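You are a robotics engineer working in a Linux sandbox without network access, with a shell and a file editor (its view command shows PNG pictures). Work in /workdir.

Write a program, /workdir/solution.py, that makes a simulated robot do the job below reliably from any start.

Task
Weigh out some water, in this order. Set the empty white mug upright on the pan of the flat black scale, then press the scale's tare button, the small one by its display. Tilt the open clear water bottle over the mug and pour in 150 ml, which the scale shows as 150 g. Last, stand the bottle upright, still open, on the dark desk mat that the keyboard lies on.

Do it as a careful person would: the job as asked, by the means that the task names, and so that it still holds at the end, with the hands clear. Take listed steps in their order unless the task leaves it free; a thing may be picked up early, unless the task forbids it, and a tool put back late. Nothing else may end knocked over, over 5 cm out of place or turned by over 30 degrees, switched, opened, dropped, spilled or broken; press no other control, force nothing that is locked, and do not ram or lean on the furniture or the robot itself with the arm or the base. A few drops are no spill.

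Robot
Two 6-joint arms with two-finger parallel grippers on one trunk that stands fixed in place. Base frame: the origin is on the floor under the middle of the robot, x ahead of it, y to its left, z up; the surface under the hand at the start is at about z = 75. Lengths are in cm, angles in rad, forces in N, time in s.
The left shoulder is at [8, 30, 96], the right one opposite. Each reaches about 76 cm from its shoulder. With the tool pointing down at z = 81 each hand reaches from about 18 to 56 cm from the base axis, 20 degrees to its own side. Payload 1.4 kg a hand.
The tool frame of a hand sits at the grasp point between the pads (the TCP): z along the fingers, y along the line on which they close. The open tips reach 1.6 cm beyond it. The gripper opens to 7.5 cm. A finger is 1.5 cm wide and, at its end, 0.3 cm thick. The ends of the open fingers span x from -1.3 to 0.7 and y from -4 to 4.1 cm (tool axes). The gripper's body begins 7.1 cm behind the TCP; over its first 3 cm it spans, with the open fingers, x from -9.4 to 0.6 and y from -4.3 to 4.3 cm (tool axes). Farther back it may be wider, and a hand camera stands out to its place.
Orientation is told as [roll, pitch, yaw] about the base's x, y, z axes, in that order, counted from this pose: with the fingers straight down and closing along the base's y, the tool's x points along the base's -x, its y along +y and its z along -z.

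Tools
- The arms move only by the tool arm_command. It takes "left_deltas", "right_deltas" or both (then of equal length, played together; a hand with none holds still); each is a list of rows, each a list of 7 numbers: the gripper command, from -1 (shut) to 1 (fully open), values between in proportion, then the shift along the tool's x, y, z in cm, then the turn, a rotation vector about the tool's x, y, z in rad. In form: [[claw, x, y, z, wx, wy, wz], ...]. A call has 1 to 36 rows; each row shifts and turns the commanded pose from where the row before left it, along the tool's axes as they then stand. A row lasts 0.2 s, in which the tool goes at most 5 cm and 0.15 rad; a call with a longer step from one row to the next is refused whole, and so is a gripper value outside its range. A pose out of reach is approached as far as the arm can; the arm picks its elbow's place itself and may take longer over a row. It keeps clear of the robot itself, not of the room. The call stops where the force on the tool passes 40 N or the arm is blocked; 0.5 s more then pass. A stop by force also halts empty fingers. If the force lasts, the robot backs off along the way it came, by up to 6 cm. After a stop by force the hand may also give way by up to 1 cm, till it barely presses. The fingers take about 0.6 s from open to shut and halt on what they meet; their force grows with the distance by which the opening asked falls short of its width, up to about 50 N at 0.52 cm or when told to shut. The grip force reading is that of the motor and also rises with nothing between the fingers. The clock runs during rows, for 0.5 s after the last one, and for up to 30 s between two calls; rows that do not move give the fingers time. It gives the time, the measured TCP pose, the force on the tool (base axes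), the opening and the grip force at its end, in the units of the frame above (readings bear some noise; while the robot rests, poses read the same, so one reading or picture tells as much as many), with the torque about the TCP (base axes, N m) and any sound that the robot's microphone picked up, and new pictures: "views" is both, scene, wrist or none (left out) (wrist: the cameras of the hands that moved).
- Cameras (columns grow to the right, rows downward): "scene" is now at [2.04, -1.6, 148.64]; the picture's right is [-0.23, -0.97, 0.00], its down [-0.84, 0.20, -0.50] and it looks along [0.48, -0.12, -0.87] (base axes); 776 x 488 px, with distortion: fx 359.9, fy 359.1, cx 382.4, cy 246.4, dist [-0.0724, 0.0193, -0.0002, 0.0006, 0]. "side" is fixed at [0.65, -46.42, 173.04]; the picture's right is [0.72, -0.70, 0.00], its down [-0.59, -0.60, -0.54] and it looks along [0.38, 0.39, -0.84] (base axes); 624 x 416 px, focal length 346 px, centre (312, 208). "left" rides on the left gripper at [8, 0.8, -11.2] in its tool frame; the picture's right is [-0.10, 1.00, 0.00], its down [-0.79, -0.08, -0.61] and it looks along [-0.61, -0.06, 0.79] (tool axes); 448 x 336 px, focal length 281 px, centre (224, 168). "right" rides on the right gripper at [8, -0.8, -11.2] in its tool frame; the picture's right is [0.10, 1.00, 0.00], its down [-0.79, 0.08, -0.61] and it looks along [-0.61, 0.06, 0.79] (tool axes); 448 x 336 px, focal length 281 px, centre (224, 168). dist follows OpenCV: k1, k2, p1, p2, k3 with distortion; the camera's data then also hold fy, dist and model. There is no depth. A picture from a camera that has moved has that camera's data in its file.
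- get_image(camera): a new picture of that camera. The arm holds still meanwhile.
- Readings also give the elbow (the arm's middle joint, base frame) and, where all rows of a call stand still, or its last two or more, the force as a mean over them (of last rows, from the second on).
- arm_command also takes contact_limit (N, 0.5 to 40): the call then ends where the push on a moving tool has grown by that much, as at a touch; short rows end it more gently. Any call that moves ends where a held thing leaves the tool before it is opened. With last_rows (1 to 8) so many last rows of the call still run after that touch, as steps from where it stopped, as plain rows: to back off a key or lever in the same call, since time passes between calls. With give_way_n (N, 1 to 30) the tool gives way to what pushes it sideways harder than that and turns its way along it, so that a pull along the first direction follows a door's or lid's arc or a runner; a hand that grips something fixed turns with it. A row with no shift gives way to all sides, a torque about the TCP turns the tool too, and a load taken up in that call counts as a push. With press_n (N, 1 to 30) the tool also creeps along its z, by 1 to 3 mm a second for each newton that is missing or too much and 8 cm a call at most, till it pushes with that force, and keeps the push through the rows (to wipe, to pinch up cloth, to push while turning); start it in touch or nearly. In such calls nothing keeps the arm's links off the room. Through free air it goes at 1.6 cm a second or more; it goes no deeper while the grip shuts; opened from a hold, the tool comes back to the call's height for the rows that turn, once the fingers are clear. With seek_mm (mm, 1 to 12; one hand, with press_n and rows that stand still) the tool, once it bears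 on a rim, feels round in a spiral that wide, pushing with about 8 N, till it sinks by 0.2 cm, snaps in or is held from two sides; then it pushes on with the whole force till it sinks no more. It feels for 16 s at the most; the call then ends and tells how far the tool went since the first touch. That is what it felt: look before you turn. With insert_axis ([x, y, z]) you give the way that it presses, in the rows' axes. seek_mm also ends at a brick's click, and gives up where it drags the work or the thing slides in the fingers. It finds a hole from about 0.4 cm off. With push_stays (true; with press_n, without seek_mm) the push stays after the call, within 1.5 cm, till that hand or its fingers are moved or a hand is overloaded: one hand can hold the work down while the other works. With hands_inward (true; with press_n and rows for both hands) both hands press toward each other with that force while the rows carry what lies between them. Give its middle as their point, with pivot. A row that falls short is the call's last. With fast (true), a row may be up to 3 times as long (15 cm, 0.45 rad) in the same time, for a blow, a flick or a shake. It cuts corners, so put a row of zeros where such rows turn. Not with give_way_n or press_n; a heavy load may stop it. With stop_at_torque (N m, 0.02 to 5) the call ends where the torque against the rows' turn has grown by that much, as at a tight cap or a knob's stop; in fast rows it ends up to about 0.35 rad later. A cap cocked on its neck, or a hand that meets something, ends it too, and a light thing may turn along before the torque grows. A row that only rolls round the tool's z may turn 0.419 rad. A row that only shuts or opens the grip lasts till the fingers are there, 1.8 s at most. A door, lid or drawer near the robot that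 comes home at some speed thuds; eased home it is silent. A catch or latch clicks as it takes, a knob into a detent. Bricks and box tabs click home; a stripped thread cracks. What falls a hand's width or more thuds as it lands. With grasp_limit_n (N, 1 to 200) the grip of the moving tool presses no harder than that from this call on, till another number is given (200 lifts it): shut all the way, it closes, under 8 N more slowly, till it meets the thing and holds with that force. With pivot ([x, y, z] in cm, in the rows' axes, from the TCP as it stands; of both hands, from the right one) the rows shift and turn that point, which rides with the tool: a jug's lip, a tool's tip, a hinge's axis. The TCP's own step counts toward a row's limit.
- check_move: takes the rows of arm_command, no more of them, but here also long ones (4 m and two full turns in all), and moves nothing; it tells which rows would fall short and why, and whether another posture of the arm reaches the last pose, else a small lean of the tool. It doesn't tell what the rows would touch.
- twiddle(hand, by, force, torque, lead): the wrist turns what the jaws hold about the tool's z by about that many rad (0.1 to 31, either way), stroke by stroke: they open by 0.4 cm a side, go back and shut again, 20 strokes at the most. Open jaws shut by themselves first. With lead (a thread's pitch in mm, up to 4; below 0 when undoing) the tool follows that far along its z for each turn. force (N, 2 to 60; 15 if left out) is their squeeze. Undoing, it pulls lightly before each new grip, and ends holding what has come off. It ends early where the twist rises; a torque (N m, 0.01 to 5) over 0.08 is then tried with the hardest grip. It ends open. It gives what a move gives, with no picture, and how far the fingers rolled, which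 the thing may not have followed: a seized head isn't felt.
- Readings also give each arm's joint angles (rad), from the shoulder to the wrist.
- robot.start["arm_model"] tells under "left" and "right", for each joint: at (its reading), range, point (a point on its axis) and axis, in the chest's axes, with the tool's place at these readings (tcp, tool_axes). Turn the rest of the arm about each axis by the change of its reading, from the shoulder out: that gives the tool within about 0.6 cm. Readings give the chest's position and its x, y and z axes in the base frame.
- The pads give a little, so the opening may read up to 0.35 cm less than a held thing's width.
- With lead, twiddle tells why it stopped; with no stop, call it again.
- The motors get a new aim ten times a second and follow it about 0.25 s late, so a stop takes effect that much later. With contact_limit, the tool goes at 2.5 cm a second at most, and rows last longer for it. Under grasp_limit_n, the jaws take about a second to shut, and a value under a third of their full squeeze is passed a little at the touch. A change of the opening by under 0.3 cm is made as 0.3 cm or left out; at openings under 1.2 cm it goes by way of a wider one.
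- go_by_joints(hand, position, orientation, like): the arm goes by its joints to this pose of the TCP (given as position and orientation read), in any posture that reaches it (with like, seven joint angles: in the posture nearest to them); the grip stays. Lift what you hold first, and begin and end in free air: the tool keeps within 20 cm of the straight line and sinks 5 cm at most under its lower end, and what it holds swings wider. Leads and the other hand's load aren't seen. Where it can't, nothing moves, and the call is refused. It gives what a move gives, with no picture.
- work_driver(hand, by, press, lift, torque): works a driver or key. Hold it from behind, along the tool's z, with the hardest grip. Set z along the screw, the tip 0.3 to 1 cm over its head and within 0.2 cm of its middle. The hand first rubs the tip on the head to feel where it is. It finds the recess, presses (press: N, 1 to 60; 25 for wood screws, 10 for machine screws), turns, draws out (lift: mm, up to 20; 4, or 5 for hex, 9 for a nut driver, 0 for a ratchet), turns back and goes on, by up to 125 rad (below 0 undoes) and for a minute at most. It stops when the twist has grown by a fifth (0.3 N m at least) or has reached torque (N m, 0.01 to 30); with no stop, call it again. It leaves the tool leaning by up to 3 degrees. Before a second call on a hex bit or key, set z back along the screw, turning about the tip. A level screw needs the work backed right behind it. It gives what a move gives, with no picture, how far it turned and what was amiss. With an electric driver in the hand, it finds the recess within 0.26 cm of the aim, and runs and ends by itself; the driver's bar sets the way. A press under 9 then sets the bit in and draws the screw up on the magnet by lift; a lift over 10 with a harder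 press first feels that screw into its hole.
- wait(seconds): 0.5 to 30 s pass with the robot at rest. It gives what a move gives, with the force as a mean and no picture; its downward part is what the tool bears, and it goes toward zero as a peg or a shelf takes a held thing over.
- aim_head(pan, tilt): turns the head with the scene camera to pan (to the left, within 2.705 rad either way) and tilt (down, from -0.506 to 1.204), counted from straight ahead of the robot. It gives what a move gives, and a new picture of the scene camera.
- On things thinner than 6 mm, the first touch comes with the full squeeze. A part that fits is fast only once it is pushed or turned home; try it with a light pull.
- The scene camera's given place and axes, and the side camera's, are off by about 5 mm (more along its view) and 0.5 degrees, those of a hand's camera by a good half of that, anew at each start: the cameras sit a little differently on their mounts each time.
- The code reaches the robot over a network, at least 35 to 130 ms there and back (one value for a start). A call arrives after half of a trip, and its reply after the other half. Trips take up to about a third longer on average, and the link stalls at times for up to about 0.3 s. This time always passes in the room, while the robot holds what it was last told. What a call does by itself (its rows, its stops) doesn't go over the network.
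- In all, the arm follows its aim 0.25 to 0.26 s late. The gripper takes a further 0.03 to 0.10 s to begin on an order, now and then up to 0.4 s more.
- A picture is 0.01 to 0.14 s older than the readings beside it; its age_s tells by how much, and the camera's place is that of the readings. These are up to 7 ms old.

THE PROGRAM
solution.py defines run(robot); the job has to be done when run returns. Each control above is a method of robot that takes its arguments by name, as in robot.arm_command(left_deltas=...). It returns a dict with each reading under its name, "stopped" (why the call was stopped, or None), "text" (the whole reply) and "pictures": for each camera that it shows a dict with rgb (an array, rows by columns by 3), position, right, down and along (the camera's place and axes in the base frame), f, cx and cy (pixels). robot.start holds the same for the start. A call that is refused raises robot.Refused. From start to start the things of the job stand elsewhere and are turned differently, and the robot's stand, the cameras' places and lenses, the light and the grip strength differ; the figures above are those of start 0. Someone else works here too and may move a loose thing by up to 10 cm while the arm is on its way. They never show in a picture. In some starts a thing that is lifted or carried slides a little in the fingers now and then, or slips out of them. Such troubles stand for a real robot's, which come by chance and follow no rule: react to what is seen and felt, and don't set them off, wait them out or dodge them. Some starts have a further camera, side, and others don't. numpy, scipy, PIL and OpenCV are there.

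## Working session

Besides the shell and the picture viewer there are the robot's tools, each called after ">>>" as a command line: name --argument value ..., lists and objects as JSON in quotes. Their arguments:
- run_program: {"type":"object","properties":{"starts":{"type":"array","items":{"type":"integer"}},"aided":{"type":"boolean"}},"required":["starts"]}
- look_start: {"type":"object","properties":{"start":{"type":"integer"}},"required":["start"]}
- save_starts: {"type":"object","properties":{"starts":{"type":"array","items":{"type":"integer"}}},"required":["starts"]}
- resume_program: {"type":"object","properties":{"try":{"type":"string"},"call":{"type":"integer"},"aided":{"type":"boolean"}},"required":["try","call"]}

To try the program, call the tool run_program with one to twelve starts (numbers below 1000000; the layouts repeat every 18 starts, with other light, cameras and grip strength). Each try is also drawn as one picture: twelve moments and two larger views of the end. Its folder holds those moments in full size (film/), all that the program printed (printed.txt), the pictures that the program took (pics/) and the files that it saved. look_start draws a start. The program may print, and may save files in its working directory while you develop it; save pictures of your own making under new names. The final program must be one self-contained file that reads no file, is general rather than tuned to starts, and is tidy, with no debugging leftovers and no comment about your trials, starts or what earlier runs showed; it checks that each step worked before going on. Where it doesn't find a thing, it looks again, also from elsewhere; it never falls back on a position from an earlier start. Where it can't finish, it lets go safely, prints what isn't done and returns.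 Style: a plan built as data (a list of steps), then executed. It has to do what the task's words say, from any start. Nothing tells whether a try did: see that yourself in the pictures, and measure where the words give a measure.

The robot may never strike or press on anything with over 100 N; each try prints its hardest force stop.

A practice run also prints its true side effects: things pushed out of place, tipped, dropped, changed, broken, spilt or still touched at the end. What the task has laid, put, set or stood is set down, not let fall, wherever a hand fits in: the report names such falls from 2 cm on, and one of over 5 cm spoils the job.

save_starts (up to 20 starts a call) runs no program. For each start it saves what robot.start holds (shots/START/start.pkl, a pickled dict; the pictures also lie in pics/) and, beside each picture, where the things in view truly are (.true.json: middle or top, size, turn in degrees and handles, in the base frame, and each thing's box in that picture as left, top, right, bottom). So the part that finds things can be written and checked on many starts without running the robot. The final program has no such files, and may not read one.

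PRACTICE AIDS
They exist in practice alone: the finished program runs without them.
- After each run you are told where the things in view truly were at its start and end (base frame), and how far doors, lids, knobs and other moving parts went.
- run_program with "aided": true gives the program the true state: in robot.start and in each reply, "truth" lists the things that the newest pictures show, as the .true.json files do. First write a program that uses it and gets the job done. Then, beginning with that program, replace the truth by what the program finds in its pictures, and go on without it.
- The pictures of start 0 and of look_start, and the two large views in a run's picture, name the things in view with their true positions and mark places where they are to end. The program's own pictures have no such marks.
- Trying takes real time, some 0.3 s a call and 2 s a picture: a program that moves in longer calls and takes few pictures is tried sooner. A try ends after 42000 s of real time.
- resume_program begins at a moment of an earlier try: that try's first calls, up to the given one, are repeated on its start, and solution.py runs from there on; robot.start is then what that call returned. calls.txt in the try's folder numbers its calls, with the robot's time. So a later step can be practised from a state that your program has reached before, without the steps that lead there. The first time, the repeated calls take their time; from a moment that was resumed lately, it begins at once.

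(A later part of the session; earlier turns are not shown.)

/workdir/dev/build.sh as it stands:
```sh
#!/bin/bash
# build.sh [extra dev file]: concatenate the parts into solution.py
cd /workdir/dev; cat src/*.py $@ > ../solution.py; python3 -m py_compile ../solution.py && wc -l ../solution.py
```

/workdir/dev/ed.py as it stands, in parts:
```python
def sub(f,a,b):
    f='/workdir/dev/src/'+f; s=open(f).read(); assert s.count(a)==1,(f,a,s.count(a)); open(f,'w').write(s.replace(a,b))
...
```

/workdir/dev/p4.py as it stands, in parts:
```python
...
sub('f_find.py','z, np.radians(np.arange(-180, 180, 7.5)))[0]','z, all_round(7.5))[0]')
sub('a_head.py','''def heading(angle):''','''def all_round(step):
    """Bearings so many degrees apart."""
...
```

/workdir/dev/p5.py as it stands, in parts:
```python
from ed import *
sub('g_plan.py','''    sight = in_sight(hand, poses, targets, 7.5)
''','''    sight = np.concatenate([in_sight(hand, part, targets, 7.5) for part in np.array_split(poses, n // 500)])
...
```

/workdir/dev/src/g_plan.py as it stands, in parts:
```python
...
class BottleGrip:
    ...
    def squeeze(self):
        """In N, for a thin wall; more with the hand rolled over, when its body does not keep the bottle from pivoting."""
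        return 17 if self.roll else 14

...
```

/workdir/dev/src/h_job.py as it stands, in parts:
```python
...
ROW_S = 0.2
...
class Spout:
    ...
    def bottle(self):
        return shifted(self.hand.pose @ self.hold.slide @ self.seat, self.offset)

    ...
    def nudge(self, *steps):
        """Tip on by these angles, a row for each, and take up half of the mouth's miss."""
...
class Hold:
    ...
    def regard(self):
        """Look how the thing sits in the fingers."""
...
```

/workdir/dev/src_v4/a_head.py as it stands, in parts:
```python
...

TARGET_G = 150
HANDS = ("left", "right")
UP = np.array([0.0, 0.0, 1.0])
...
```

```bash
cd /workdir/dev; sed -n 1,345p src/h_job.py
```

```text
# ---------------------------------------------------------------- pouring

FLOWS = 6.5, 11.0           # g a second, at the end and at the most; a thinner stream breaks up into spray
ROW_S = 0.2
RUN_ON_S = 0.2              # for so long the water still comes after the cut


class Gauge:
    """A cloud of guesses at the grams in the mug and at the tilt, in degrees, at which the bottle brims.

    Beyond that tilt the water runs as over a weir, and the brim recedes as it runs."""

    def __init__(self, grams, tilt, n=6000):
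        self.rng, self.tilt = np.random.default_rng(0), tilt
        self.guesses = self.rng.uniform((grams, tilt, 1.3, 11), (grams, 105, 2.5, 26), (n, 4)).T

    @property
    def grams(self):
        return self.guesses[0]

    def flows(self):
        _, brim, weir, _ = self.guesses
        return weir * np.maximum(self.tilt - brim, 0) ** 2

    def tilt_for(self, flow, period):
        """The tilt that keeps up this flow through the next period, rather too low than too high."""
        _, brim, weir, grams_per_degree = self.guesses
        return np.percentile(brim + np.sqrt(flow / weir) + flow * period / grams_per_degree, 35)

    def advance(self, seconds, tilt):
        grams, brim, weir, grams_per_degree = self.guesses
        noise = self.rng.standard_t(3, self.guesses.shape)
        grams += 0.4 * noise[0]
        brim += 0.14 * noise[1]
        weir *= np.exp(0.02 * noise[2].clip(-4, 4))
        grams_per_degree *= np.exp(0.05 * noise[3].clip(-4, 4))
        for self.tilt in np.interp(np.arange(8), (1, 5), (self.tilt, tilt)):
            run = np.minimum(self.flows(), 60) * seconds / 8
            grams += run
            brim += run / grams_per_degree

    def weigh(self, shown, steady=False):
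        weights = (1 + ((self.grams - shown) / 3.8) ** 2) ** -4
        self.guesses = self.guesses[:, self.rng.choice(len(weights), len(weights), p=weights / weights.sum())]
        self.guesses[0] = shown if steady else self.grams.clip(shown - 4, shown + 4)


class Post:
    """A hand's camera at rest over the scale, with where the display and the mug show from there."""

    def __init__(self, hand, scale, mug):
        self.hand, view = hand, hand.rig.look(hand.name)
        self.scale, panel_quality = locate(view, panel_outline, scale, 5.0, PANEL_SPREAD, (-3, -1.5, 0, 1.5, 3))
        self.mug, mug_quality = locate(view, mug_outline, frame(origin=mug.foot), 5.0)
        self.reader = Reader(view, self.scale)
        self.good = panel_quality > 0.55 and mug_quality > 0.35 and self.reader.read(view, 0) is not None

    def look(self):
        return self.hand.rig.look(self.hand.name)

    def steady_reading(self, expected):
        """What the display shows once it has come to rest."""
        last = None
        for _ in range(6):
            self.hand.rig.wait(0.8)
            grams = self.reader.read(self.look(), expected)
            if grams is not None and last is not None and abs(grams - last) <= 1:
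                return grams
            last = grams
        raise Trouble("the display shows no steady number")


class Spout:
    """Tips the bottle over the mug, and keeps its mouth in place by sightings of the ring on its neck."""

    def __init__(self, hold, pour, rim):
        self.hold, self.hand, self.pour, self.rim = hold, hold.hand, pour, rim
        self.seat = np.linalg.inv(pour.grip.pose(np.zeros(3), 0))
        self.offset, self.spread = -hold.sag, 1.5 ** 2 * np.eye(3)         # the true place less the read one

    @property
    def bottle(self):
        return shifted(self.hand.pose @ self.hold.slide @ self.seat, self.offset)

    @property
    def tilt(self):
        return np.arccos(min(self.bottle[2, 2], 1))

    @property
    def hand_tilt(self):
        """The tilt in degrees by the joints alone, which tell small changes more finely than the camera."""
        return np.degrees(np.arccos((self.hand.pose @ self.seat)[2, 2]))

    @property
    def secure(self):
        """Whether the bottle is still well behind the fingertips."""
        return self.hold.firm and self.hold.slide[:3, 3] @ self.seat[:3, 0] < self.pour.grip.depth + 0.8

    def pose(self, tilt):
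        return self.hold.amend(self.pour.pose(self.rim - self.offset, tilt))

    def miss(self):
        return self.pour.mouth(self.rim, self.tilt) - apply(self.bottle, BOTTLE_H * UP)

    def sight(self, post, view, reach):
        """Weigh in one sighting, which tells little along the line of sight; says whether the ring showed."""
        expected = shifted(self.bottle, apply(post.mug, MUG_H * UP) - self.rim)
        found, quality = locate(view, ring_outline, expected, reach, depths=(0,))
        self.spread = self.spread + 0.12 ** 2 * np.eye(3)
        if quality < 0.42:
            return False
        ring = apply(found, RING_H * UP)
        ray = unit(ring - view.eye)
        gain = self.spread @ np.linalg.inv(self.spread + 0.2 ** 2 * np.eye(3) + 5.0 ** 2 * np.outer(ray, ray))
        self.offset = self.offset + gain @ (ring - apply(expected, RING_H * UP))
        self.spread = self.spread - gain @ self.spread
        return True

    def swing(self, tilt, speed):
        tilts = np.linspace(self.tilt, tilt, 2 + int(abs(tilt - self.tilt) / 0.07))[1:]
        self.hand.move([self.pose(a) for a in tilts], speed, 0.35)

    def nudge(self, *steps):
        """Tip on by these angles, a row for each, and take up half of the mouth's miss."""
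        miss = self.miss()
        size = np.linalg.norm(miss)
        mend = miss * min(0.5, 0.7 / size) if size > 0.3 else np.zeros(3)
        tilts = self.tilt + np.cumsum([0, *steps])
        poses = [self.pose(tilts[0])] + [shifted(self.pose(a), mend) for a in tilts[1:]]
        if not self.hand.send([difference(a, b) for a, b in zip(poses, poses[1:])]):
            raise Trouble(f"the pouring hand was stopped: {self.hand.rig.reading['stopped']}")

    def run(self, post, gauge):
        """Let the water run at a rate that falls as the mug fills, and cut it off at the target."""
        clock, unread, last_rows = self.hand.rig.reading["time_s"], 0, 0
        while self.tilt < TILTS[-1] and unread < 3 and self.secure:
            view, now = post.look(), self.hand.rig.reading["time_s"]
            period, clock = np.clip(now - clock, 0.8, 3), now
            gauge.advance(period, self.hand_tilt)
            shown = post.reader.read(view, gauge.grams.mean())
            if shown is None or shown < gauge.grams.mean() - 25:
                unread += 1
            else:
                unread = 0
                gauge.weigh(shown)
            flow = gauge.flows().mean()
            left = TARGET_G - gauge.grams.mean() - flow * RUN_ON_S
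            if left <= flow * period:
                last_rows = round(left / flow / ROW_S) if left > 0 else 0
                break
            short = gauge.tilt_for(np.interp(left, (31, 48), FLOWS), period) - gauge.tilt
            self.sight(post, view, 1.5)
            self.nudge(np.radians(np.clip(0.8 * short, -2.5, 0 if unread else 2.0)))
            self.hold.regard()
        self.nudge(*np.radians([0] * last_rows + [-6, -4]))
        gauge.advance(last_rows * ROW_S, gauge.tilt)
        gauge.tilt = self.hand_tilt


# ---------------------------------------------------------------- the steps of the job

PARKS = [(swivel, -0.45, 1.5, 1.3, 0, 0) for swivel in (0.9, 1.7, -0.1)]        # joints of the left arm
LOOKOUTS = [(swivel, -0.05, 1.55, 1.42, 0, 0) for swivel in (-0.6, 0.0, 0.6, 1.2)]


@dataclass
class Kind:
    """How a thing is handled."""
    name: str
    outline: Callable           # what the hand that holds it sees of it
    sure: float                 # the quality from which on that sight is believed
    widths: tuple               # readings of the opening that show it between the fingers
    opening: float              # the opening that frees it
    lift: float


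MUG = Kind("mug", mug_outline, 0.4, (0.2, 1.3), PINCH_OPENING, SCALE_H + 2.5)
BOTTLE = Kind("bottle", held_bottle_outline, 0.54, (3.5, 7.0), 7.5, LIFT)


class Hold:
    """A thing in a hand, and how it has slid in the fingers since it was taken."""

    def __init__(self, hand, kind, planned, foot, balls, away):
        self.hand, self.kind, self.home = hand, kind, hand.pose
        self.error = np.linalg.inv(planned) @ self.home
        self.sag = ((self.home - planned)[2, 3] + 0.9) * UP         # how much lower the laden hand is than it reads
        self.balls, self.away = balls, away                 # its bulk and the hand's way off it, in the tool frame
        self.seat, self.first_seat = np.linalg.inv(planned) @ frame(origin=foot), None

    @property
    def firm(self):
        return self.kind.widths[0] < self.hand.width < self.kind.widths[1]

    @property
    def slide(self):
        return np.eye(4) if self.first_seat is None else self.seat @ np.linalg.inv(self.first_seat)

    def amend(self, pose):
        """The pose of the hand that puts the thing where `pose` would have put it before it slid."""
        return pose @ np.linalg.inv(self.slide)

    def regard(self):
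        """Look how the thing sits in the fingers."""
        view = View(self.hand.name, self.hand.rig.picture(self.hand.name))
        view.pose = self.hand.camera
        seat, quality = locate(view, self.kind.outline, self.seat, 2.2, HELD_SPREAD, (-1.2, -0.6, 0, 0.6, 1.2))
        if quality > self.kind.sure:
            if self.first_seat is None:
                self.seat = self.first_seat = seat
            elif quality > fit_quality(view, self.kind.outline, self.seat) + 0.15:
                self.seat = seat
        self.hand.load = np.column_stack([apply(self.slide, self.balls[:, :3]), self.balls[:, 3]])

    def check(self):
        if not self.firm:
            raise Trouble(f"the {self.kind.name} is not between the fingers")
        self.regard()


class Job:
    """What is known of the desk and what has been done, with the actions of the plan."""

    def __init__(self, robot):
        self.rig, self.facts, self.doubts = Rig(robot), set(), 0
        self.scale = self.spots = self.mug = self.bottle = None
        self.mug_sightings, self.presses, self.pours, self.posts = [], [], [], []
        self.hold = self.grip = self.pourer = self.post = self.spout = None
        self.grams, self.wet = 0, False

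    # ---- looking

    def columns(self):
        held = self.hold and self.hold.kind
        return ([] if held is MUG else self.mug.columns) + ([] if held is BOTTLE else bottle_columns(self.bottle))

    def raise_to(self, hand, posture):
        q = np.array(posture) * (1 if hand.name == "left" else -1, 1, 1, 1, 1, 1)
        hand.travel(hand.arm.poses(q)[0], hand.space(floor=FREE_Z), 1.5)

    def park(self, posture=PARKS[0]):
        for hand in self.rig.hands.values():
            hand.rise()
        for hand in self.rig.hands.values():
            hand.opening = 7.5
            self.raise_to(hand, posture)

    def viewpoints(self):
        """Pictures of the desk, in batches that take more and more effort."""
        self.park()
        yield self.rig.look_round()
        if "head pan, tilt" in self.rig.reading:
            ahead, tilt = self.rig.reading["head pan, tilt"]
            views = []
            for pan in (ahead + 0.6, ahead - 0.6):
                self.rig.call("aim_head", pan=pan, tilt=tilt)
                views.append(self.rig.look("scene"))
            self.rig.call("aim_head", pan=ahead, tilt=tilt)
            yield views
        for posture in PARKS[1:]:
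            self.park(posture)
            yield self.rig.look_round()
        self.park()
        for hand in self.rig.hands.values():
            views = []
            for posture in LOOKOUTS:
                self.raise_to(hand, posture)
                views.append(self.rig.look(hand.name))
            self.raise_to(hand, PARKS[0])
            yield views

    def recognise(self, views):
        """Note the things that these pictures show; returns the names of those still unknown."""
        doubt = 0.08 * (len({view.camera for view in views}) - 1)
        scale, evidence = find_scale(views)
        if evidence > 0.45 + doubt:
            self.scale = scale
        mat = find_mat(views)
        spots, rooms = ([], []) if mat is None else find_spots(views, mat)
        if max(rooms, default=0) > 5.5:
            self.spots = spots, rooms
        foot, evidence = find_standing(views, bottle_score)
        self.bottle = foot if evidence > 0.55 + doubt else None
        foot, evidence = find_standing(views, mug_score)
        if self.scale is not None and np.linalg.norm(foot - self.scale[:3, 3]) < 7:
            foot, evidence = find_standing(views, mug_score, self.scale[2, 3], foot)
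        self.mug = None
        if evidence > 0.55 + doubt:
            fits = [locate(view, mug_shadow, frame(origin=foot), 1.5, LEVEL_SPREAD, (0,))[0] for view in views]
            self.mug_sightings = list(zip(views, fits))
            self.mug = Mug(foot, find_handle(self.mug_sightings))
        things = {"scale": self.scale, "mat": self.spots, "bottle": self.bottle, "mug": self.mug}
        return [name for name, thing in things.items() if thing is None]

    def survey(self):
        """Find all things, from the more viewpoints the more often a thing was not where it seemed to be."""
        views, missing = [], []
        for effort, batch in enumerate(self.viewpoints(), 2):
            views += batch
            missing = self.recognise(views)
            if not missing and effort >= self.doubts:
                break
        if missing:
            raise Trouble(f"no picture shows the {' or the '.join(missing)}")
        if np.linalg.norm(self.mug.foot - self.scale[:3, 3]) > 4:
            self.facts.discard("mug set")

    def follow_bottle(self):
        """Note where the bottle stands now, if the room's cameras show it somewhere else."""
        foot, evidence = find_standing(self.rig.look_round(), bottle_score, near=self.bottle)
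        if evidence > 0.6 and np.linalg.norm(foot - self.bottle) > 2.5:
            self.bottle = foot

    def sight(self, hand, what, outline, pose, spread=SPREAD):
        view = self.rig.look(hand.name)
        found, quality = locate(view, outline, pose, 4.0, spread)
        if quality < 0.38:
            self.doubts += 1
            raise Trouble(f"the hand's camera does not see the {what} where it should be")
        return view, found

    def close_in(self, hand, what, outline, pose, station, gaps, spread=SPREAD):
        """Lead the hand through station(gap) for each gap, sighting anew the thing that should be at `pose`.

        Returns the motion that takes `pose` to where the thing last showed."""
        gaps, guess = list(gaps), pose
        for _ in range(len(gaps) + 4):
            _, found = self.sight(hand, what, outline, guess, spread)
            fix, guess = found @ np.linalg.inv(pose), level(found)
            if np.linalg.norm(difference(hand.pose, fix @ station(gaps[0]))[0]) < 0.5 + 0.14 * gaps[0]:
                gaps.pop(0)
            if not gaps:
                return fix
            hand.line(fix @ station(gaps[0]), 0.5)
        raise Trouble(f"the {what} does not stay in its place")

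    # ---- holding

    def best_hand(self, plan):
        """The hand for which plan(hand) gives the highest merit, with the plan for it."""
        plans = {hand: plan(hand) for hand in self.rig.hands.values()}
        hand = max(plans, key=lambda h: plans[h][0] - 0.5 * (h.pose[2, 3] > FREE_Z + 3) * (plans[h][0] > 0))
        if plans[hand][0] <= 0:
```

```bash
cd /workdir/dev; sed -n 346,680p src/h_job.py
```

```text
            raise Trouble("neither hand has room for it")
        return hand, plans[hand][1]

    def take(self, hold):
        hand, self.hold = hold.hand, hold
        lifted = shifted(hold.home, hold.kind.lift * UP)
        hand.grip(0, grasp_limit_n=self.grip.squeeze)
        hold.check()
        hand.line(lifted, 0.35, 0.4)
        hold.check()
        hand.settle(hold.amend(lifted), 0.6)

    def carry_to(self, pose):
        hand = self.hold.hand
        way = plan_carry(hand.space(self.columns()), hand.pose, self.hold.amend(pose))
        if way is None:
            raise Trouble(f"there is no free way for the {self.hold.kind.name}")
        hand.move(way, 0.5, 0.4)
        self.hold.check()

    def release(self):
        hold, self.hold = self.hold, None
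        hold.hand.load = None
        hold.hand.grip(hold.kind.opening)
        hold.hand.line(hold.hand.pose @ frame(origin=hold.away), 0.35, 1.0)

    def let_go(self):
        """Stand whatever is held where it came from, or failing that where it is, and draw the hand off."""
        self.facts -= {"found", "mug held", "watching", "bottle held"}
        spout, self.spout, hold = self.spout, None, self.hold
        if hold is None:
            return
        with suppress(Trouble):
            hold.check()
            if spout is not None:
                spout.swing(0, 0.6)
            self.carry_to(shifted(hold.home, hold.kind.lift * UP))
        if hold.firm:
            hold.hand.lower(shifted(hold.hand.pose, (hold.amend(hold.home) - hold.hand.pose)[2, 3] * UP))
        self.release()

    # ---- the mug

    def pick_mug(self):
        if not self.wet:
            self.facts.discard("tared")
        for _ in range(3):
            hand, grip = self.best_hand(lambda h: plan_pinch(
                h.space(bottle_columns(self.bottle), hand_balls(PINCH_OPENING), CLUTTER_Z), self.mug, self.scale))
            hand.opening = PINCH_OPENING
            hand.travel(grip.pose(self.mug, 7), hand.space(self.columns(), floor=CLUTTER_Z))
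            view, found = self.sight(hand, "mug", mug_outline, frame(origin=self.mug.foot))
            self.mug_sightings.append((view, found))
            before = self.mug.handle
            self.mug = Mug(at_height(apply(found, MUG_H * UP), self.mug.foot[2]), find_handle(self.mug_sightings))
            if abs(wrap(self.mug.handle - before)) < 0.35:
                break
        hand.line(grip.pose(self.mug, 7))
        mug = frame(origin=self.mug.foot)
        fix = self.close_in(hand, "mug", mug_outline, mug, partial(grip.pose, self.mug), (7, 3.5))
        hand.line(fix @ grip.pose(self.mug), 0.4)
        self.mug = Mug(at_height(apply(fix, self.mug.rim), self.mug.foot[2]), self.mug.handle)
        self.grip, here = grip, hand.pose
        self.take(Hold(hand, MUG, grip.pose(self.mug), self.mug.foot, balls_in(here, self.mug.balls), 7 * here[2, :3]))

    def follow_scale(self):
        """Note where the scale lies now, if the room's cameras show it somewhere else; says whether they do."""
        found, evidence = find_scale(self.rig.look_round(), self.scale)
        moved = evidence > 0.45 and np.linalg.norm(apply(found, DISPLAY) - apply(self.scale, DISPLAY)) > 2.5
        if moved:
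            self.scale = found
        return moved

    def set_mug(self):
        hand = self.hold.hand
        for attempt in range(3):
            space = hand.space(self.columns(), hand_balls(PINCH_OPENING), CLUTTER_Z)
            ease, goal = plan_mug_goal(space, self.grip, self.mug, self.scale)
            if ease <= 0:
                raise Trouble("the pan is out of reach")
            rest = self.grip.pose(goal) @ self.hold.error
            self.carry_to(shifted(rest, 2.5 * UP))
            if attempt == 2 or not self.follow_scale():
                break
        hand.lower(self.hold.amend(rest))
        self.mug = goal
        self.release()
        _, found = self.sight(hand, "mug", mug_outline, frame(origin=goal.foot))
        if np.linalg.norm((apply(found, MUG_H * UP) - goal.rim)[:2]) > 2.5:
            raise Trouble("the mug does not stand where it was set")

    def read_display(self, hand):
        view, found = self.sight(hand, "display", panel_outline, self.scale, PANEL_SPREAD)
        return Reader(view, found).read(view, 0)

    def press_tare(self, hand, axes, depth):
        """Press the button if the display is legible from there; says whether it then shows zero."""
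        def station(gap):
            return tool_pose(axes, TIP, apply(self.scale, BUTTON) + gap * UP)

        hand.opening = 0
        hand.travel(station(5), hand.space(self.columns(), floor=CLUTTER_Z))
        if self.read_display(hand) is None:
            return False
        fix = self.close_in(hand, "display", panel_outline, self.scale, station, (5, 2), PANEL_SPREAD)
        hand.line(fix @ station(1.3), 0.4, 0.2)
        hand.follow(between(hand.pose, fix @ station(-depth)), 0.25, contact_limit=18)
        hand.line(fix @ station(5), 0.5, 1.0)
        self.scale = level(fix @ self.scale, self.scale[2, 3])
        self.rig.wait(1.0)
        return self.read_display(hand) in (-1, 0, 1)

    def tare(self):
        for depth in (1.5, 1.7, 2.2, 2.6):
            hand, axes = self.best_hand(lambda h: plan_press(
                h, h.space(self.columns(), hand_balls(0), 70), self.scale, self.presses[-3:]))
            self.presses.append(axes)
            if self.press_tare(hand, axes, depth):
                return
        raise Trouble("the display does not go to zero")

    # ---- the bottle

    def bottle_grips(self):
        """The hands and grips that have room at the bottle, the likeliest first: (worth, hand, grip)."""
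        grips = []
        for hand, (rank, grip) in itertools.product(self.rig.hands.values(), enumerate(BOTTLE_GRIPS)):
            ease, _ = plan_approach(Space(hand.arm, hand_balls(7.5), self.mug.columns), grip, self.bottle, 0)
            if ease > 0:
                cost = 0.15 * rank + 0.02 * np.linalg.norm(hand.arm.base - self.bottle)
                grips.append((min(ease, 0.7) - cost, hand, grip))
        return sorted(grips, key=lambda option: -option[0])

    def reaches_mat(self, hand, grip, facing, pour=None, posts=()):
        """Whether the hand can carry the bottle from where it stands to the mat, by way of the pour if one is given."""
        others = hand.other.arm.sweep(posts or [hand.other.pose], hand_balls(7.5))
        empty, laden = (Space(hand.arm, shape, self.mug.columns, others) for shape in (hand_balls(7.5), grip.shape))
        ease, approach = plan_approach(empty, grip, self.bottle, facing)
        lifted = approach.pose(self.bottle + LIFT * UP)
        here = lifted if pour is None else pour.pose(self.mug.rim, 0)
        return ease > 0 and plan_carry(laden, lifted, here) and plan_stand(empty, laden, grip, *self.spots, here)

    def choose_pour(self):
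        """Choose a way to pour, unlike those tried, that the other hand can watch and that leads on to the mat."""
        ways = [(worth + more - 0.4 * sum(pour.resembles(tried) for tried in self.pours), hand, pour)
                for worth, hand, grip in self.bottle_grips()
                for more, pour in plan_pours(hand.arm, grip, self.mug, self.scale)]
        rejected = []
        for _, hand, pour in sorted(ways, key=lambda way: -way[0]):
            if len(rejected) > 15 or any(hand is other and pour.resembles(like) for other, like in rejected):
                continue
            posts = plan_watch(hand.other, self.columns(), self.scale, self.mug, pour, hand)
            if posts and self.reaches_mat(hand, pour.grip, pour.toward + pour.twist, pour, posts[:1]):
                self.pourer, self.grip, self.posts = hand, pour.grip, posts
                self.pours.append(pour)
                return
            rejected.append((hand, pour))
        raise Trouble("neither hand has room to take the bottle and pour")

    def apart(self, hand, others):
        """Those posts from which the hand's camera sees the mug from another side than from any of `others`."""
        def ray(pose):
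            return unit((pose @ hand.camera)[:3, 3] - self.mug.rim - 4 * UP)

        return [pose for pose in self.posts if all(ray(pose) @ ray(other) < np.cos(0.45) for other in others)]

    def take_post(self, hand, poses, last_resort=None):
        """Bring the hand to the first of these poses from which the display and the mug show well."""
        tries = []
        while poses and len(tries) < 4:
            tries.append(poses[0])
            poses = [pose for pose in poses if np.linalg.norm((pose - poses[0]) @ hand.camera[:, 3]) > 4]
        for pose in tries if last_resort is None else [*tries[:2], last_resort]:
            with suppress(Trouble):
                hand.travel(pose, hand.space(self.columns(), floor=CLUTTER_Z), 1.0)
                self.post = Post(hand, self.scale, self.mug)
                if self.post.good:
                    return
        raise Trouble("no place is found from which the display and the mug show")

    def check_mug(self, post):
        """Make sure that the mug stands on the pan, and note where."""
        place = apply(np.linalg.inv(post.scale) @ post.mug, np.zeros(3))
        if abs(place[:2]).max() > 3.6:
            self.facts.discard("mug set")
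            raise Trouble("the mug is not on the pan")
        foot = at_height(apply(self.scale, place), self.scale[2, 3])
        if np.linalg.norm(foot - self.mug.foot) > 1.8:
            self.mug = Mug(foot, self.mug.handle)

    def watch(self):
        self.follow_bottle()
        self.choose_pour()
        watcher = self.pourer.other
        if self.pourer.pose[2, 3] < FREE_Z:
            self.pourer.rise()
            self.raise_to(self.pourer, PARKS[0])
        watcher.opening = 7.5
        self.take_post(watcher, self.apart(watcher, self.posts[:1]) + self.posts)
        self.check_mug(self.post)
        if not self.wet and abs(self.post.steady_reading(0)) > 2:
            self.facts.discard("tared")
            raise Trouble("the display does not show zero")

    def pick_bottle(self):
        self.follow_bottle()
        facing = self.pours[-1].toward + self.pours[-1].twist
        if "poured" in self.facts:
            ways = ((hand, grip) for _, hand, grip in self.bottle_grips() if self.reaches_mat(hand, grip, facing))
            self.pourer, self.grip = next(ways, (self.pourer, self.grip))
        hand, grip, foot = self.pourer, self.grip, self.bottle
        hand.opening = 7.5
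        space = hand.space(self.mug.columns, hand_balls(7.5))
        ease, approach = plan_approach(space, grip, foot, facing)
        if ease <= 0:
            raise Trouble("the hand has no room at the bottle")
        gaps = [8, 4.2]
        for gap in (12, 17):
            if merit(space, [[approach.pose(foot, back) for back in (gap - 2, gap)]])[0] < 0.4:
                break
            gaps.insert(0, gap)
        hand.travel(approach.pose(foot, gaps[0]), hand.space(self.columns(), hand_balls(7.5)))
        away = np.linalg.solve(approach.pose(foot), approach.pose(foot, 8))[:3, 3]
        try:
            fix = self.close_in(hand, "bottle", bottle_outline, frame(origin=foot), partial(approach.pose, foot), gaps)
        except Trouble:
            if np.linalg.norm((hand.pose[:3, 3] - foot)[:2]) < 7:
                hand.line(hand.pose @ frame(origin=away / 2), 0.35, 1.0)
            raise
        hand.line(fix @ approach.pose(foot), 0.3)
        self.bottle = at_height(apply(fix, foot + grip.height * UP), foot[2])
        self.take(Hold(hand, BOTTLE, approach.pose(self.bottle), self.bottle, grip.balls, away))

    def aim(self, spout):
        """Sight the mouth of the tipped bottle from two sides, and bring it over the middle of the mug."""
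        watcher, stations, sightings = self.post.hand, [], 0
        while True:
            self.hold.check()
            sightings += spout.sight(self.post, self.post.look(), 4.0)
            stations.append(watcher.pose)
            others = self.apart(watcher, stations)
            if sightings == 2 or len(stations) == 3 + (sightings == 0) or not others:
                break
            self.take_post(watcher, others, watcher.pose)
        if not sightings:
            raise Trouble("the bottle's mouth does not show over the mug")
        spout.swing(SAFE_TILT, 0.4)

    def pour_water(self):
        self.carry_to(self.pours[-1].pose(self.mug.rim + self.hold.sag, 0))
        self.post = Post(self.post.hand, self.scale, self.mug)
        self.check_mug(self.post)
        self.spout = spout = Spout(self.hold, self.pours[-1], self.mug.rim)
        spout.swing(SAFE_TILT, 0.5)
        self.aim(spout)
        self.grams = self.post.steady_reading(self.grams)
        gauge, self.wet = Gauge(self.grams, spout.hand_tilt), True
        for _ in range(4):
            if self.grams >= TARGET_G - 3:
                break
            if not spout.secure:
                raise Trouble("the bottle is sliding out of the fingers")
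            spout.run(self.post, gauge)
            self.grams = self.post.steady_reading(gauge.grams.mean())
            gauge.weigh(self.grams, steady=True)
        spout.swing(0, 0.5)
        self.spout = None
        if self.grams < TARGET_G - 5:
            raise Trouble(f"the scale shows only {self.grams} g")

    def stand_bottle(self):
        hand = self.hold.hand
        self.hold.check()
        empty = hand.space(self.columns(), hand_balls(7.5), DESK_Z + 1)
        plan = plan_stand(empty, hand.space(self.columns()), self.grip, *self.spots, hand.pose)
        if plan is None:
            raise Trouble("no free place on the mat is within reach")
        spot, approach = plan
        rest = approach.pose(spot) @ self.hold.error
        self.carry_to(shifted(rest, HOVER * UP))
        hand.lower(self.hold.amend(rest))
        self.hold.away = np.linalg.solve(approach.pose(spot), approach.pose(spot, 8))[:3, 3]
        self.bottle = spot
        self.release()
        _, found = self.sight(hand, "bottle", bottle_outline, frame(origin=spot))
        if np.linalg.norm((apply(found, self.grip.height * UP) - spot)[:2]) > 3.5:
            raise Trouble("the bottle does not stand where it was set")


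# ---------------------------------------------------------------- the plan

@dataclass
class Step:
    words: str
    action: Callable
    result: str                 # the fact that it brings about
    serves: str = None          # the fact that makes it needless

    def due(self, facts):
        return self.result not in facts and self.serves not in facts


PLAN = [
    Step("find the scale, the mug, the bottle and the mat", Job.survey, "found", serves="bottle set"),
    Step("pick up the mug", Job.pick_mug, "mug held", serves="mug set"),
    Step("set the mug on the scale's pan", Job.set_mug, "mug set"),
    Step("press the tare button", Job.tare, "tared"),
    Step("bring a camera over the display", Job.watch, "watching", serves="poured"),
    Step("pick up the bottle", Job.pick_bottle, "bottle held", serves="bottle set"),
    Step(f"pour in {TARGET_G} g", Job.pour_water, "poured"),
    Step("stand the bottle on the mat", Job.stand_bottle, "bottle set"),
    Step("draw the hands clear", Job.park, "clear"),
]
MOST_SETBACKS = 7


def run(robot):
    job, setbacks = Job(robot), 0
    while (due := [step for step in PLAN if step.due(job.facts)]) and setbacks < MOST_SETBACKS:
        try:
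            due[0].action(job)
            job.facts.add(due[0].result)
        except SETBACK as trouble:
            print(f"Could not {due[0].words}: {trouble}.")
            setbacks += 1
            with suppress(*SETBACK):
                job.let_go()
    if due:
        with suppress(*SETBACK):
            job.park()
        print(f"Not done: {'; '.join(step.words for step in due)}.")
    else:
        print(f"Done; the scale shows {job.grams} g.")
```

```bash
cd /workdir/dev; cat ed.py; cat > e60.py <<'EOF'
from ed import *
sub('g_plan.py', '''        """In N, for a thin wall; more with the hand rolled over, when its body does not keep the bottle from pivoting."""
''', '''        """In N, for a thin wall; more when the hand is rolled over and its body does not steady the bottle."""
''')
sub('h_job.py', '''    def run(self, post, gauge):
        """Let the water run at a rate that falls as the mug fills, and cut it off at the target."""
        clock, unread, last_rows = self.hand.rig.reading["time_s"], 0, 0
''', '''    def fill(self, post, gauge):
        """Let the water run at a rate that falls as the mug fills; returns for how many more rows it is to run."""
        clock, unread = self.hand.rig.reading["time_s"], 0
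''')
sub('h_job.py', '''                last_rows = round(left / flow / ROW_S) if left > 0 else 0
                break
''', '''                return round(left / flow / ROW_S) if left > 0 else 0
''')
sub('h_job.py', '''            self.hold.regard()
        self.nudge(*np.radians([0] * last_rows + [-6, -4]))
''', '''            self.hold.regard()
        return 0

    def run(self, post, gauge):
        """Pour, and cut the water off at the target or as soon as anything goes wrong."""
        last_rows = 0
        try:
            last_rows = self.fill(post, gauge)
        finally:
            self.nudge(*np.radians([0] * last_rows + [-6, -4]))
''')
sub('h_job.py', '''        print(f"Not done: {'; '.join(step.words for step in due)}.")
    else:
''', '''        print(f"Not done: {'; '.join(step.words for step in due)}.")
    elif job.grams > TARGET_G + TOLERANCE_G:
        print(f"Not done as asked: too much was poured, the scale shows {job.grams} g.")
    else:
''')
sub('h_job.py', '''        if self.grams < TARGET_G - 5:
''', '''        if self.grams < TARGET_G - TOLERANCE_G:
''')
sub('a_head.py', 'TARGET_G = 150\n', 'TARGET_G, TOLERANCE_G = 150, 5\n')
EOF
python3 e60.py; ./build.sh; awk 'length>120' ../solution.py; python3 unused.py; cat mock3.py | head -80
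```

```text
def sub(f,a,b):
    f='/workdir/dev/src/'+f; s=open(f).read(); assert s.count(a)==1,(f,a,s.count(a)); open(f,'w').write(s.replace(a,b))
def cut(f,a,b,new):
    "replace from a up to (not including) b"
    f='/workdir/dev/src/'+f; s=open(f).read(); assert s.count(a)==1,(f,a,s.count(a)); i=s.index(a); j=s.index(b,i+1); open(f,'w').write(s[:i]+new+s[j:])
2014 ../solution.py
[]
panel_outline {'eye'}
advance {'grams', 'weir', 'brim'}
# kinematic stand-in, random layouts, reading errors: mock3.py seed0 seed1 [wide]
import sys, os, importlib.util, numpy as np, geo, time, traceback, pickle, io, contextlib
from mock import Mock
os.makedirs('/tmp/mock',exist_ok=True); os.chdir('/tmp/mock')
spec=importlib.util.spec_from_file_location('solution','/workdir/solution.py'); m=importlib.util.module_from_spec(spec); sys.modules['solution']=m; spec.loader.exec_module(m)
SP,RO=pickle.load(open('/workdir/dev/spots.pkl','rb'))
G={}
def layout(seed,mode):
    r=np.random.default_rng(seed); s=10 if mode.startswith('t') or (mode[0] in 'nw' and r.random()<.15) else int(r.choice([0,1,2,3,4,5,6,7,8,9,11,12,13,14,15,16,17]))
    T=geo.truth(s); t=T['parts scale pan']; scale=m.frame(m.turn(m.UP*np.radians(t['yaw']+90)),t['top'])
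    while True:
        if mode in('t','f','tw'): mug,bot=(m.apply(np.linalg.inv(scale),T[n]['centre'])[:2]+r.normal(0,.6,2) for n in('mug','water bottle'))
        else: mug,bot=r.uniform((-9,-33),(5,-18)),r.uniform((-16,13),(0,30))
        if 'w' in mode or mode=='f':
            a=r.uniform(0,7); d=r.uniform(4,10)*np.array([np.cos(a),np.sin(a)])
            if r.random()<.5: mug=mug+d
            else: bot=bot+d
        if abs(mug[1])>14 and abs(bot[1])>12.5 and min(mug[0],bot[0])>-19: break
    f=lambda p:m.at_height(m.apply(scale,[*p,0]),75)
    return s,scale,m.Mug(f(mug),r.uniform(-3.14,3.14)),f(bot),r
class M(Mock):
    def arm_command(s,**k):
        t0=s.t; super().arm_command(**k); j=G.get('job')
        if j and j.hold: s.w[j.hold.hand.name]=.6 if j.hold.kind.name=='mug' else 5.5
        if j:
            for h in j.rig.hands.values():
                if h.name+'_deltas' in k and h.arm.slack(h.arm.joints(s.T[h.name]))[0]<-.03: G['notes'].add('limit:'+[f.name for f in traceback.extract_stack() if 'solution' in f.filename][1])
        s.flow(s.t-t0); return s.reply()
    def wait(s,seconds): s.flow(seconds); return super().wait(seconds)
    def flow(s,dt):
        j=G.get('job')
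        if j and j.spout:
            t=np.degrees(np.arccos(np.clip(j.spout.bottle[2,2],-1,1)))
            for _ in range(20): G['m']+=1.8*max(t-76-G['m']/21,0)**2*dt/20
    def get_image(s,camera): s.t+=.15; s.flow(.15); G['cam']=camera; return super().get_image(camera)
def recognise(self,views):
    if G['job'] is None: self.scale,self.mug,self.bottle=G['lay']
    G['job']=self; self.spots=m.apply(self.scale,SP),RO; return []
m.Job.recognise=recognise; m.Job.follow_bottle=lambda s:None; m.Job.follow_scale=lambda s:False
m.Rig.look_round=lambda s:[]
def locate(view,o,pose,*a,**k):
    if a[1:2]==(m.HELD_SPREAD,) or G['cam'] not in m.HANDS: return pose,.8
    key=(G['cam'],o.__name__)
    if key in G['seen'] and np.linalg.norm(G['seen'][key]-pose[:3,3])<2.5: return pose,.8
    r=G['r']; c=pose[:3,3]+9*m.UP; P=m.frame(origin=c+r.normal(0,.6,3))@m.frame(m.turn(r.normal(0,.035,3)))@m.frame(origin=-c)@pose
    if o is m.ring_outline or any(f.name=='__init__' for f in traceback.extract_stack()): return pose,.8
    G['seen'][key]=P[:3,3]; return P,.8
m.locate=locate; m.fit_quality=lambda *a:.8
m.find_handle=lambda s:G['job'].mug.handle
class R:
    def __init__(s,*a): pass
    def read(s,v,e): return int(round(G['m']))
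m.Reader=R
mode=sys.argv[3] if len(sys.argv)>3 else 'n'
if 'slip' in sys.argv:
    _st=m.Job.stand_bottle
    def st(self):
        if not G.get('slipped'):
            G['slipped']=1; self.bottle=m.at_height(m.apply(self.hold.hand.pose,self.grip.point(0)),75); self.hold.kind=m.Kind('bottle',m.held_bottle_outline,.5,(9,10),7.5,3); raise m.Trouble('slip')
        _st(self)
    m.PLAN[7].action=st
for n in range(int(sys.argv[1]),int(sys.argv[2])):
    s,*lay,r=layout(n,mode); G.update(lay=lay,r=r,m=0,job=None,notes=set(),seen={},slipped=0); rob=M(s); t=time.process_time(); out=io.StringIO()
    with contextlib.redirect_stdout(out):
        try: m.run(rob)
        except Exception: print('CRASH',traceback.format_exc()[-500:])
    L=out.getvalue().strip().split('\n'); j=G['job']; p=j.pours[-1] if j.pours else None
    print(n,'s',s,'mug',lay[1].foot[:2].round(),'bot',lay[2][:2].round(),p and f'{j.pourer.name[0]} g{m.BOTTLE_GRIPS.index(p.grip)} tow {np.degrees(m.wrap(p.toward-m.bearing(lay[0][:3,0]))):.0f} tw {np.degrees(p.twist):.0f} posts {len(j.posts)}','cpu',round(time.process_time()-t),*G['notes'],'OK' if L[-1].startswith('Done') else 'FAIL',*[l[9:110] for l in dict.fromkeys(L[:-1])],flush=True)
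```

```bash
cd /workdir/dev; nproc; (timeout 550 python3 mock3.py 0 5 n > /tmp/m_n.txt 2>&1 &); (timeout 550 python3 mock3.py 10 15 t > /tmp/m_t.txt 2>&1 &) ; timeout 550 python3 mock3.py 20 25 tw > /tmp/m_tw.txt 2>&1; sleep 5; tail -n 20 /tmp/m_*.txt
```

```text
2
==> /tmp/m_a.txt <==
14 s 12 mug [ 56. -26.] bot [49. 16.] l g0 tow -105 tw 60 posts 485 cpu 9 OK
15 s 12 mug [ 51. -38.] bot [48.  9.] l g0 tow -120 tw 90 posts 782 cpu 10 OK
16 s 15 mug [ 47. -39.] bot [49.  2.] l g0 tow -135 tw 90 posts 951 cpu 10 OK
17 s 1 mug [ 44. -28.] bot [32. 19.] l g0 tow -105 tw 45 posts 417 cpu 10 OK
18 s 3 mug [ 50. -33.] bot [54. 22.] l g0 tow -120 tw 90 posts 721 cpu 10 OK
19 s 6 mug [ 50. -43.] bot [44. 14.] l g0 tow -120 tw 90 posts 715 cpu 11 OK
20 s 4 mug [ 43. -31.] bot [40.  8.] l g0 tow -150 tw 90 posts 1075 cpu 11 OK
21 s 6 mug [ 56. -43.] bot [49. 19.] l g0 tow -135 tw 90 posts 946 cpu 10 OK
100 s 10 mug [52.  8.] bot [17. 52.] l g3 tow -180 tw 75 posts 895 cpu 7 OK
101 s 10 mug [53.  8.] bot [17. 52.] l g3 tow -180 tw 75 posts 895 cpu 7 OK
102 s 10 mug [52. 10.] bot [18. 51.] l g3 tow -112 tw 35 posts 451 cpu 10 OK
103 s 10 mug [54.  9.] bot [18. 51.] l g3 tow 165 tw 75 posts 883 cpu 9 OK
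104 s 10 mug [53.  9.] bot [17. 51.] l g3 tow -180 tw 75 posts 895 cpu 6 OK
105 s 10 mug [52.  9.] bot [18. 52.] l g3 tow -180 tw 75 posts 895 cpu 7 OK
106 s 10 mug [53.  9.] bot [17. 51.] l g3 tow -180 tw 75 posts 895 cpu 7 OK
107 s 10 mug [54.  8.] bot [16. 52.] l g3 tow -165 tw 75 posts 915 cpu 7 OK
108 s 10 mug [54. 10.] bot [18. 51.] l g3 tow -180 tw 75 posts 895 cpu 6 OK
109 s 10 mug [53. 10.] bot [18. 50.] l g3 tow -128 tw 45 posts 750 cpu 8 OK
110 s 10 mug [53.  9.] bot [18. 52.] l g3 tow -180 tw 75 posts 895 cpu 7 OK
111 s 10 mug [53.  8.] bot [17. 51.] l g3 tow -112 tw 35 posts 451 cpu 9 OK

==> /tmp/m_b.txt <==
44 s 10 mug [59. 11.] bot [28. 42.] l g2 tow -135 tw 60 posts 672 cpu 10 OK
45 s 13 mug [ 52. -32.] bot [37. 20.] l g0 tow -105 tw 45 posts 376 cpu 11 OK
46 s 3 mug [ 56. -21.] bot [55. 29.] l g0 tow -135 tw 90 posts 868 cpu 8 OK
47 s 9 mug [ 42. -32.] bot [46. 26.] l g0 tow -180 tw 90 posts 1020 cpu 10 OK
48 s 8 mug [ 43. -24.] bot [35. 21.] l g0 tow -180 tw 90 posts 1019 cpu 10 OK
49 s 15 mug [ 52. -44.] bot [51.  3.] l g0 tow -135 tw 90 posts 951 cpu 11 OK
50 s 13 mug [ 50. -21.] bot [33. 18.] l g0 tow -172 tw 90 posts 1123 cpu 12 OK
51 s 16 mug [ 56. -36.] bot [51. 16.] l g0 tow -120 tw 90 posts 738 cpu 10 OK
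200 s 10 mug [53.  9.] bot [17. 44.] None cpu 6 FAIL  bring a camera over the display: neither hand has room to take the bottle and pour.
201 s 10 mug [59.  5.] bot [16. 50.] l g3 tow -143 tw 60 posts 899 cpu 8 OK
202 s 10 mug [54.  9.] bot [10. 52.] l g4 tow 165 tw 75 posts 875 cpu 9 OK
203 s 10 mug [53.  8.] bot [ 8. 53.] None cpu 81 FAIL  bring a camera over the display: neither hand has room to take the bottle and pour.
204 s 10 mug [57. 13.] bot [17. 52.] l g3 tow -180 tw 75 posts 895 cpu 7 OK
205 s 10 mug [48.  7.] bot [18. 52.] l g3 tow -180 tw 75 posts 895 cpu 7 OK
206 s 10 mug [53.  9.] bot [21. 55.] l g0 tow -112 tw 60 posts 524 cpu 9 OK
207 s 10 mug [54.  8.] bot [24. 52.] l g0 tow -128 tw 45 posts 775 cpu 9 OK
208 s 10 mug [53.  8.] bot [21. 58.] l g0 tow -105 tw 35 posts 622 cpu 8 OK
209 s 10 mug [53.  8.] bot [15. 59.] l g0 tow -112 tw 45 posts 651 cpu 9 OK
210 s 10 mug [57. 14.] bot [17. 52.] l g3 tow -172 tw 75 posts 904 cpu 7 OK
211 s 10 mug [52.  8.] bot [ 6. 52.] None cpu 85 FAIL  bring a camera over the display: neither hand has room to take the bottle and pour.

==> /tmp/m_n.txt <==
0 s 8 mug [ 36. -34.] bot [42. 28.] l g0 tow -105 tw 45 posts 404 cpu 16 OK
1 s 13 mug [ 38. -25.] bot [34. 14.] l g0 tow -105 tw 45 posts 359 cpu 19 OK

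==> /tmp/m_t.txt <==
10 s 10 mug [53.  8.] bot [17. 51.] l g3 tow -165 tw 75 posts 904 cpu 9 OK
11 s 10 mug [52.  9.] bot [18. 51.] l g3 tow -180 tw 75 posts 891 cpu 8 OK
12 s 10 mug [52.  9.] bot [17. 52.] l g3 tow -180 tw 75 posts 891 cpu 9 OK
13 s 10 mug [55.  8.] bot [17. 51.] l g3 tow -180 tw 75 posts 891 cpu 10 OK

==> /tmp/m_tw.txt <==
20 s 10 mug [48.  7.] bot [17. 52.] l g3 tow -180 tw 75 posts 891 cpu 10 OK
21 s 10 mug [57.  1.] bot [16. 51.] l g3 tow -180 tw 75 posts 891 cpu 8 OK
22 s 10 mug [53.  8.] bot [10. 43.] None cpu 6 FAIL  bring a camera over the display: neither hand has room to take the bottle and pour.
23 s 10 mug [59.  2.] bot [18. 50.] l g3 tow -180 tw 75 posts 891 cpu 8 OK
24 s 10 mug [53.  9.] bot [17. 43.] None cpu 6 FAIL  bring a camera over the display: neither hand has room to take the bottle and pour.
```

```bash
cd /workdir/dev; sleep 45; cat /tmp/m_n.txt /tmp/m_t.txt; cat t54.py; cat devtools.py | head -80
```

```text
0 s 8 mug [ 36. -34.] bot [42. 28.] l g0 tow -105 tw 45 posts 404 cpu 16 OK
1 s 13 mug [ 38. -25.] bot [34. 14.] l g0 tow -105 tw 45 posts 359 cpu 19 OK
2 s 1 mug [ 47. -33.] bot [38. 24.] l g0 tow -180 tw 90 posts 1071 cpu 16 OK
3 s 10 mug [50. 12.] bot [24. 37.] l g3 tow -165 tw 75 posts 841 cpu 14 OK
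4 s 15 mug [ 59. -43.] bot [49.  8.] l g0 tow -90 tw 75 posts 146 cpu 20 OK
10 s 10 mug [53.  8.] bot [17. 51.] l g3 tow -165 tw 75 posts 904 cpu 9 OK
11 s 10 mug [52.  9.] bot [18. 51.] l g3 tow -180 tw 75 posts 891 cpu 8 OK
12 s 10 mug [52.  9.] bot [17. 52.] l g3 tow -180 tw 75 posts 891 cpu 9 OK
13 s 10 mug [55.  8.] bot [17. 51.] l g3 tow -180 tw 75 posts 891 cpu 10 OK
14 s 10 mug [54.  9.] bot [18. 49.] l g4 tow 172 tw 75 posts 601 cpu 10 OK
from lib import *
import re
for run in sorted(os.path.basename(r) for p in sys.argv[1:] for r in glob.glob(f'/workdir/runs/{p}*')):
    out=[]; first=None; w=None
    for f in sorted(glob.glob(f'/workdir/runs/{run}/shot_*.pkl')):
        d=pickle.load(open(f,'rb')); t=tp(d,'water bottle')
        if not t or not any(k in d['tag'] for k in('take','pour_water','stand_bottle')) or 'mug' in d['tag']: continue
        h='left' if 3.5<d['left_gripper_width']<7 else 'right' if 3.5<d['right_gripper_width']<7 else None
        if not h: continue
        R=Rotation.from_euler('xyz',d[h+'_orientation']).as_matrix()@np.diag([-1.,1,-1])
        if first is None: first=R; up=R[2]; flip=up[0]>0; dip=np.degrees(np.arcsin(-up[2])); F=d[h+'_grasp_force']; w=d[h+'_gripper_width']; hgt=d[h+'_position'][2]-75
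        a=R@up; tilt=np.degrees(np.arccos(min(1,a[2]))); out.append((tilt,t['tilt'],R[2,1]))
    if not out: continue
    o=np.array(out); k=np.argmax(o[:,0]>55); m=np.argmax(o[:,0])
    tw=np.degrees(np.arcsin(min(1,abs(o[k,2])/np.sin(np.radians(max(o[k,0],1))))))
    print(run.ljust(14),'flip' if flip else '    ','dip %2.0f F %.1f w %.1f z %.1f twist %2.0f'%(dip,F,w,hgt,tw),'| before %3.0f at62 %3.0f max(%2.0f) %3.0f end %3.0f'%(o[max(k-1,0),1],o[k,1]-o[k,0],o[m,0],o[m,1]-o[m,0],o[-1,1]))

# ---- development only
import pickle, sys, time, traceback
np.set_printoptions(precision=2,suppress=True,linewidth=200)
_log=open('log.txt','w'); _n=[0]; _S={}
def log(*a): print(*a,file=_log,flush=True)
def _stack(): return '/'.join(f.name for f in traceback.extract_stack()[:-2] if f.filename==__file__ and not f.name.startswith('_') and f.name not in('run','<listcomp>','<lambda>','call','send','follow','move','look'))
_call=Rig.call
def _logged(self,tool,**k):
    _S['rig']=self; r=_call(self,tool,**k); _n[0]+=1
    if r.get('pictures'):
        d={a:b for a,b in self.reading.items() if a not in('arm_model',)}; d['tag']=_stack(); _S['shot']=d
        pickle.dump(d,open(f"shot_{_n[0]:03d}_{'_'.join(r['pictures'])}.pkl",'wb'))
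    if tool=='arm_command':
        h=self.hands['left' if 'left_deltas' in k else 'right']
        log(f"#{_n[0]} t{self.reading['time_s']:.1f} {_stack()} {h.name[0]} n{len(k[h.name+'_deltas'])}",h.pose[:3,3],'F',h.read('wrist_force'),'w',h.width,h.read('grasp_force'),r.get('stopped') or '')
    if 'reach' in r['text'] or 'sound' in r['text'] or 'heard' in r['text']:
        log('   TEXT',[l for l in r['text'].split('\n') if not any(l.startswith(p) for p in('left_','right_','chest','time','head','left joints','right joints'))])
    return r
Rig.call=_logged
def true(name):
    for t in _S['rig'].reading.get('truth',[]):
        if t['name']==name: return t
_locate=locate
def locate(view,outline,pose,*a,**k):
    f,q=_locate(view,outline,pose,*a,**k)
    if a[1:2]==(HELD_SPREAD,): pickle.dump((outline.__name__,pose,f,q),open(f'held_{_n[0]:03d}.pkl','wb')); _S.update(q=q)
    elif outline is not mug_shadow and view.play!=5:
        s,r=difference(pose,f); log(f'#{_n[0]}    locate {outline.__name__} q {q:.2f} at',f[:3,3],'d',(f-pose)[:3,3],'rot',np.degrees(r).round(1))
        pickle.dump((outline.__name__,pose,f,q),open(f'fit_{_n[0]:03d}_{outline.__name__}.pkl','wb'))
    return f,q
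_read=Reader.read
def _r(self,view,e):
    v=_read(self,view,e); t=true('water bottle'); log(f'#{_n[0]}    READ',v,'exp',round(e),'true tilt',t and t['tilt']); return v
Reader.read=_r
_rec=Job.recognise
def _recog(self,views):
    m=_rec(self,views); log('FOUND missing',m,'scale',None if self.scale is None else (self.scale[:3,3],round(np.degrees(bearing(self.scale[:3,0])))),'mug',self.mug,'bottle',self.bottle); return m
Job.recognise=_recog
for _f in ('find_standing','find_flat'):
    def _w(*a,_g=globals()[_f],**k):
        R=_g(*a,**k); r=R[0] if isinstance(R,list) else R; log('   ',_g.__name__,a[1].__name__,len(a[0]),r[0] if r[0].ndim==1 else r[0][:3,3],round(r[1],2)); return R
    globals()[_f]=_w
_nudge=Spout.nudge
def _nd(self,*s):
    b=self.bottle; log('      NUDGE t',self.hand.rig.reading['time_s'],'cmd',np.degrees(self.tilt).round(2),'meas',self.hand_tilt.round(2),'step',np.degrees(s).round(2),'miss',self.miss(),'off',self.offset); _nudge(self,*s)
Spout.nudge=_nd
_run=run
def run(robot):
    try: _run(robot)
    except Exception: log(traceback.format_exc()); print("FAILED",traceback.format_exc()[-420:])
_let=Job.let_go
def _lg(self): log('TROUBLE',traceback.format_exc().strip().split('\n')[-1]); _let(self)
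Job.let_go=_lg
_reg=Hold.regard
def _rg(self):
    _reg(self); S=self.slide; log(f'#{_n[0]}    SLIDE {self.kind.name} q {_S["q"]:.2f}',S[:3,3],np.degrees(Rotation.from_matrix(S[:3,:3]).as_rotvec()).round(1),'seat',apply(self.seat,9*UP))
Hold.regard=_rg
import os as _os
_init=Rig.__init__
def _ini(self,robot):
    _init(self,robot)
    if 1000<=int(_os.getcwd().split('start')[-1])<2000: self.room_cameras=['scene']
Rig.__init__=_ini
_send=Hand.send
def _sd(self,steps,**k):
    ok=_send(self,steps,**k)
    if not ok or 'contact_limit' in k: log('      STOP q',self.read('joint angles'),'rows',len(steps),np.array([np.concatenate(s) for s in steps[:2]]).round(3).tolist(),'truth',[(t['name'],t.get('slid'),t.get('centre')) for t in self.rig.reading.get('truth',[]) if 'tare' in t['name']])
    return ok
Hand.send=_sd
```

```bash
cd /workdir/dev; cp -r src src_v5; cp ../solution.py sol_v5.py; ./build.sh devtools.py
```

```text
2084 ../solution.py
```

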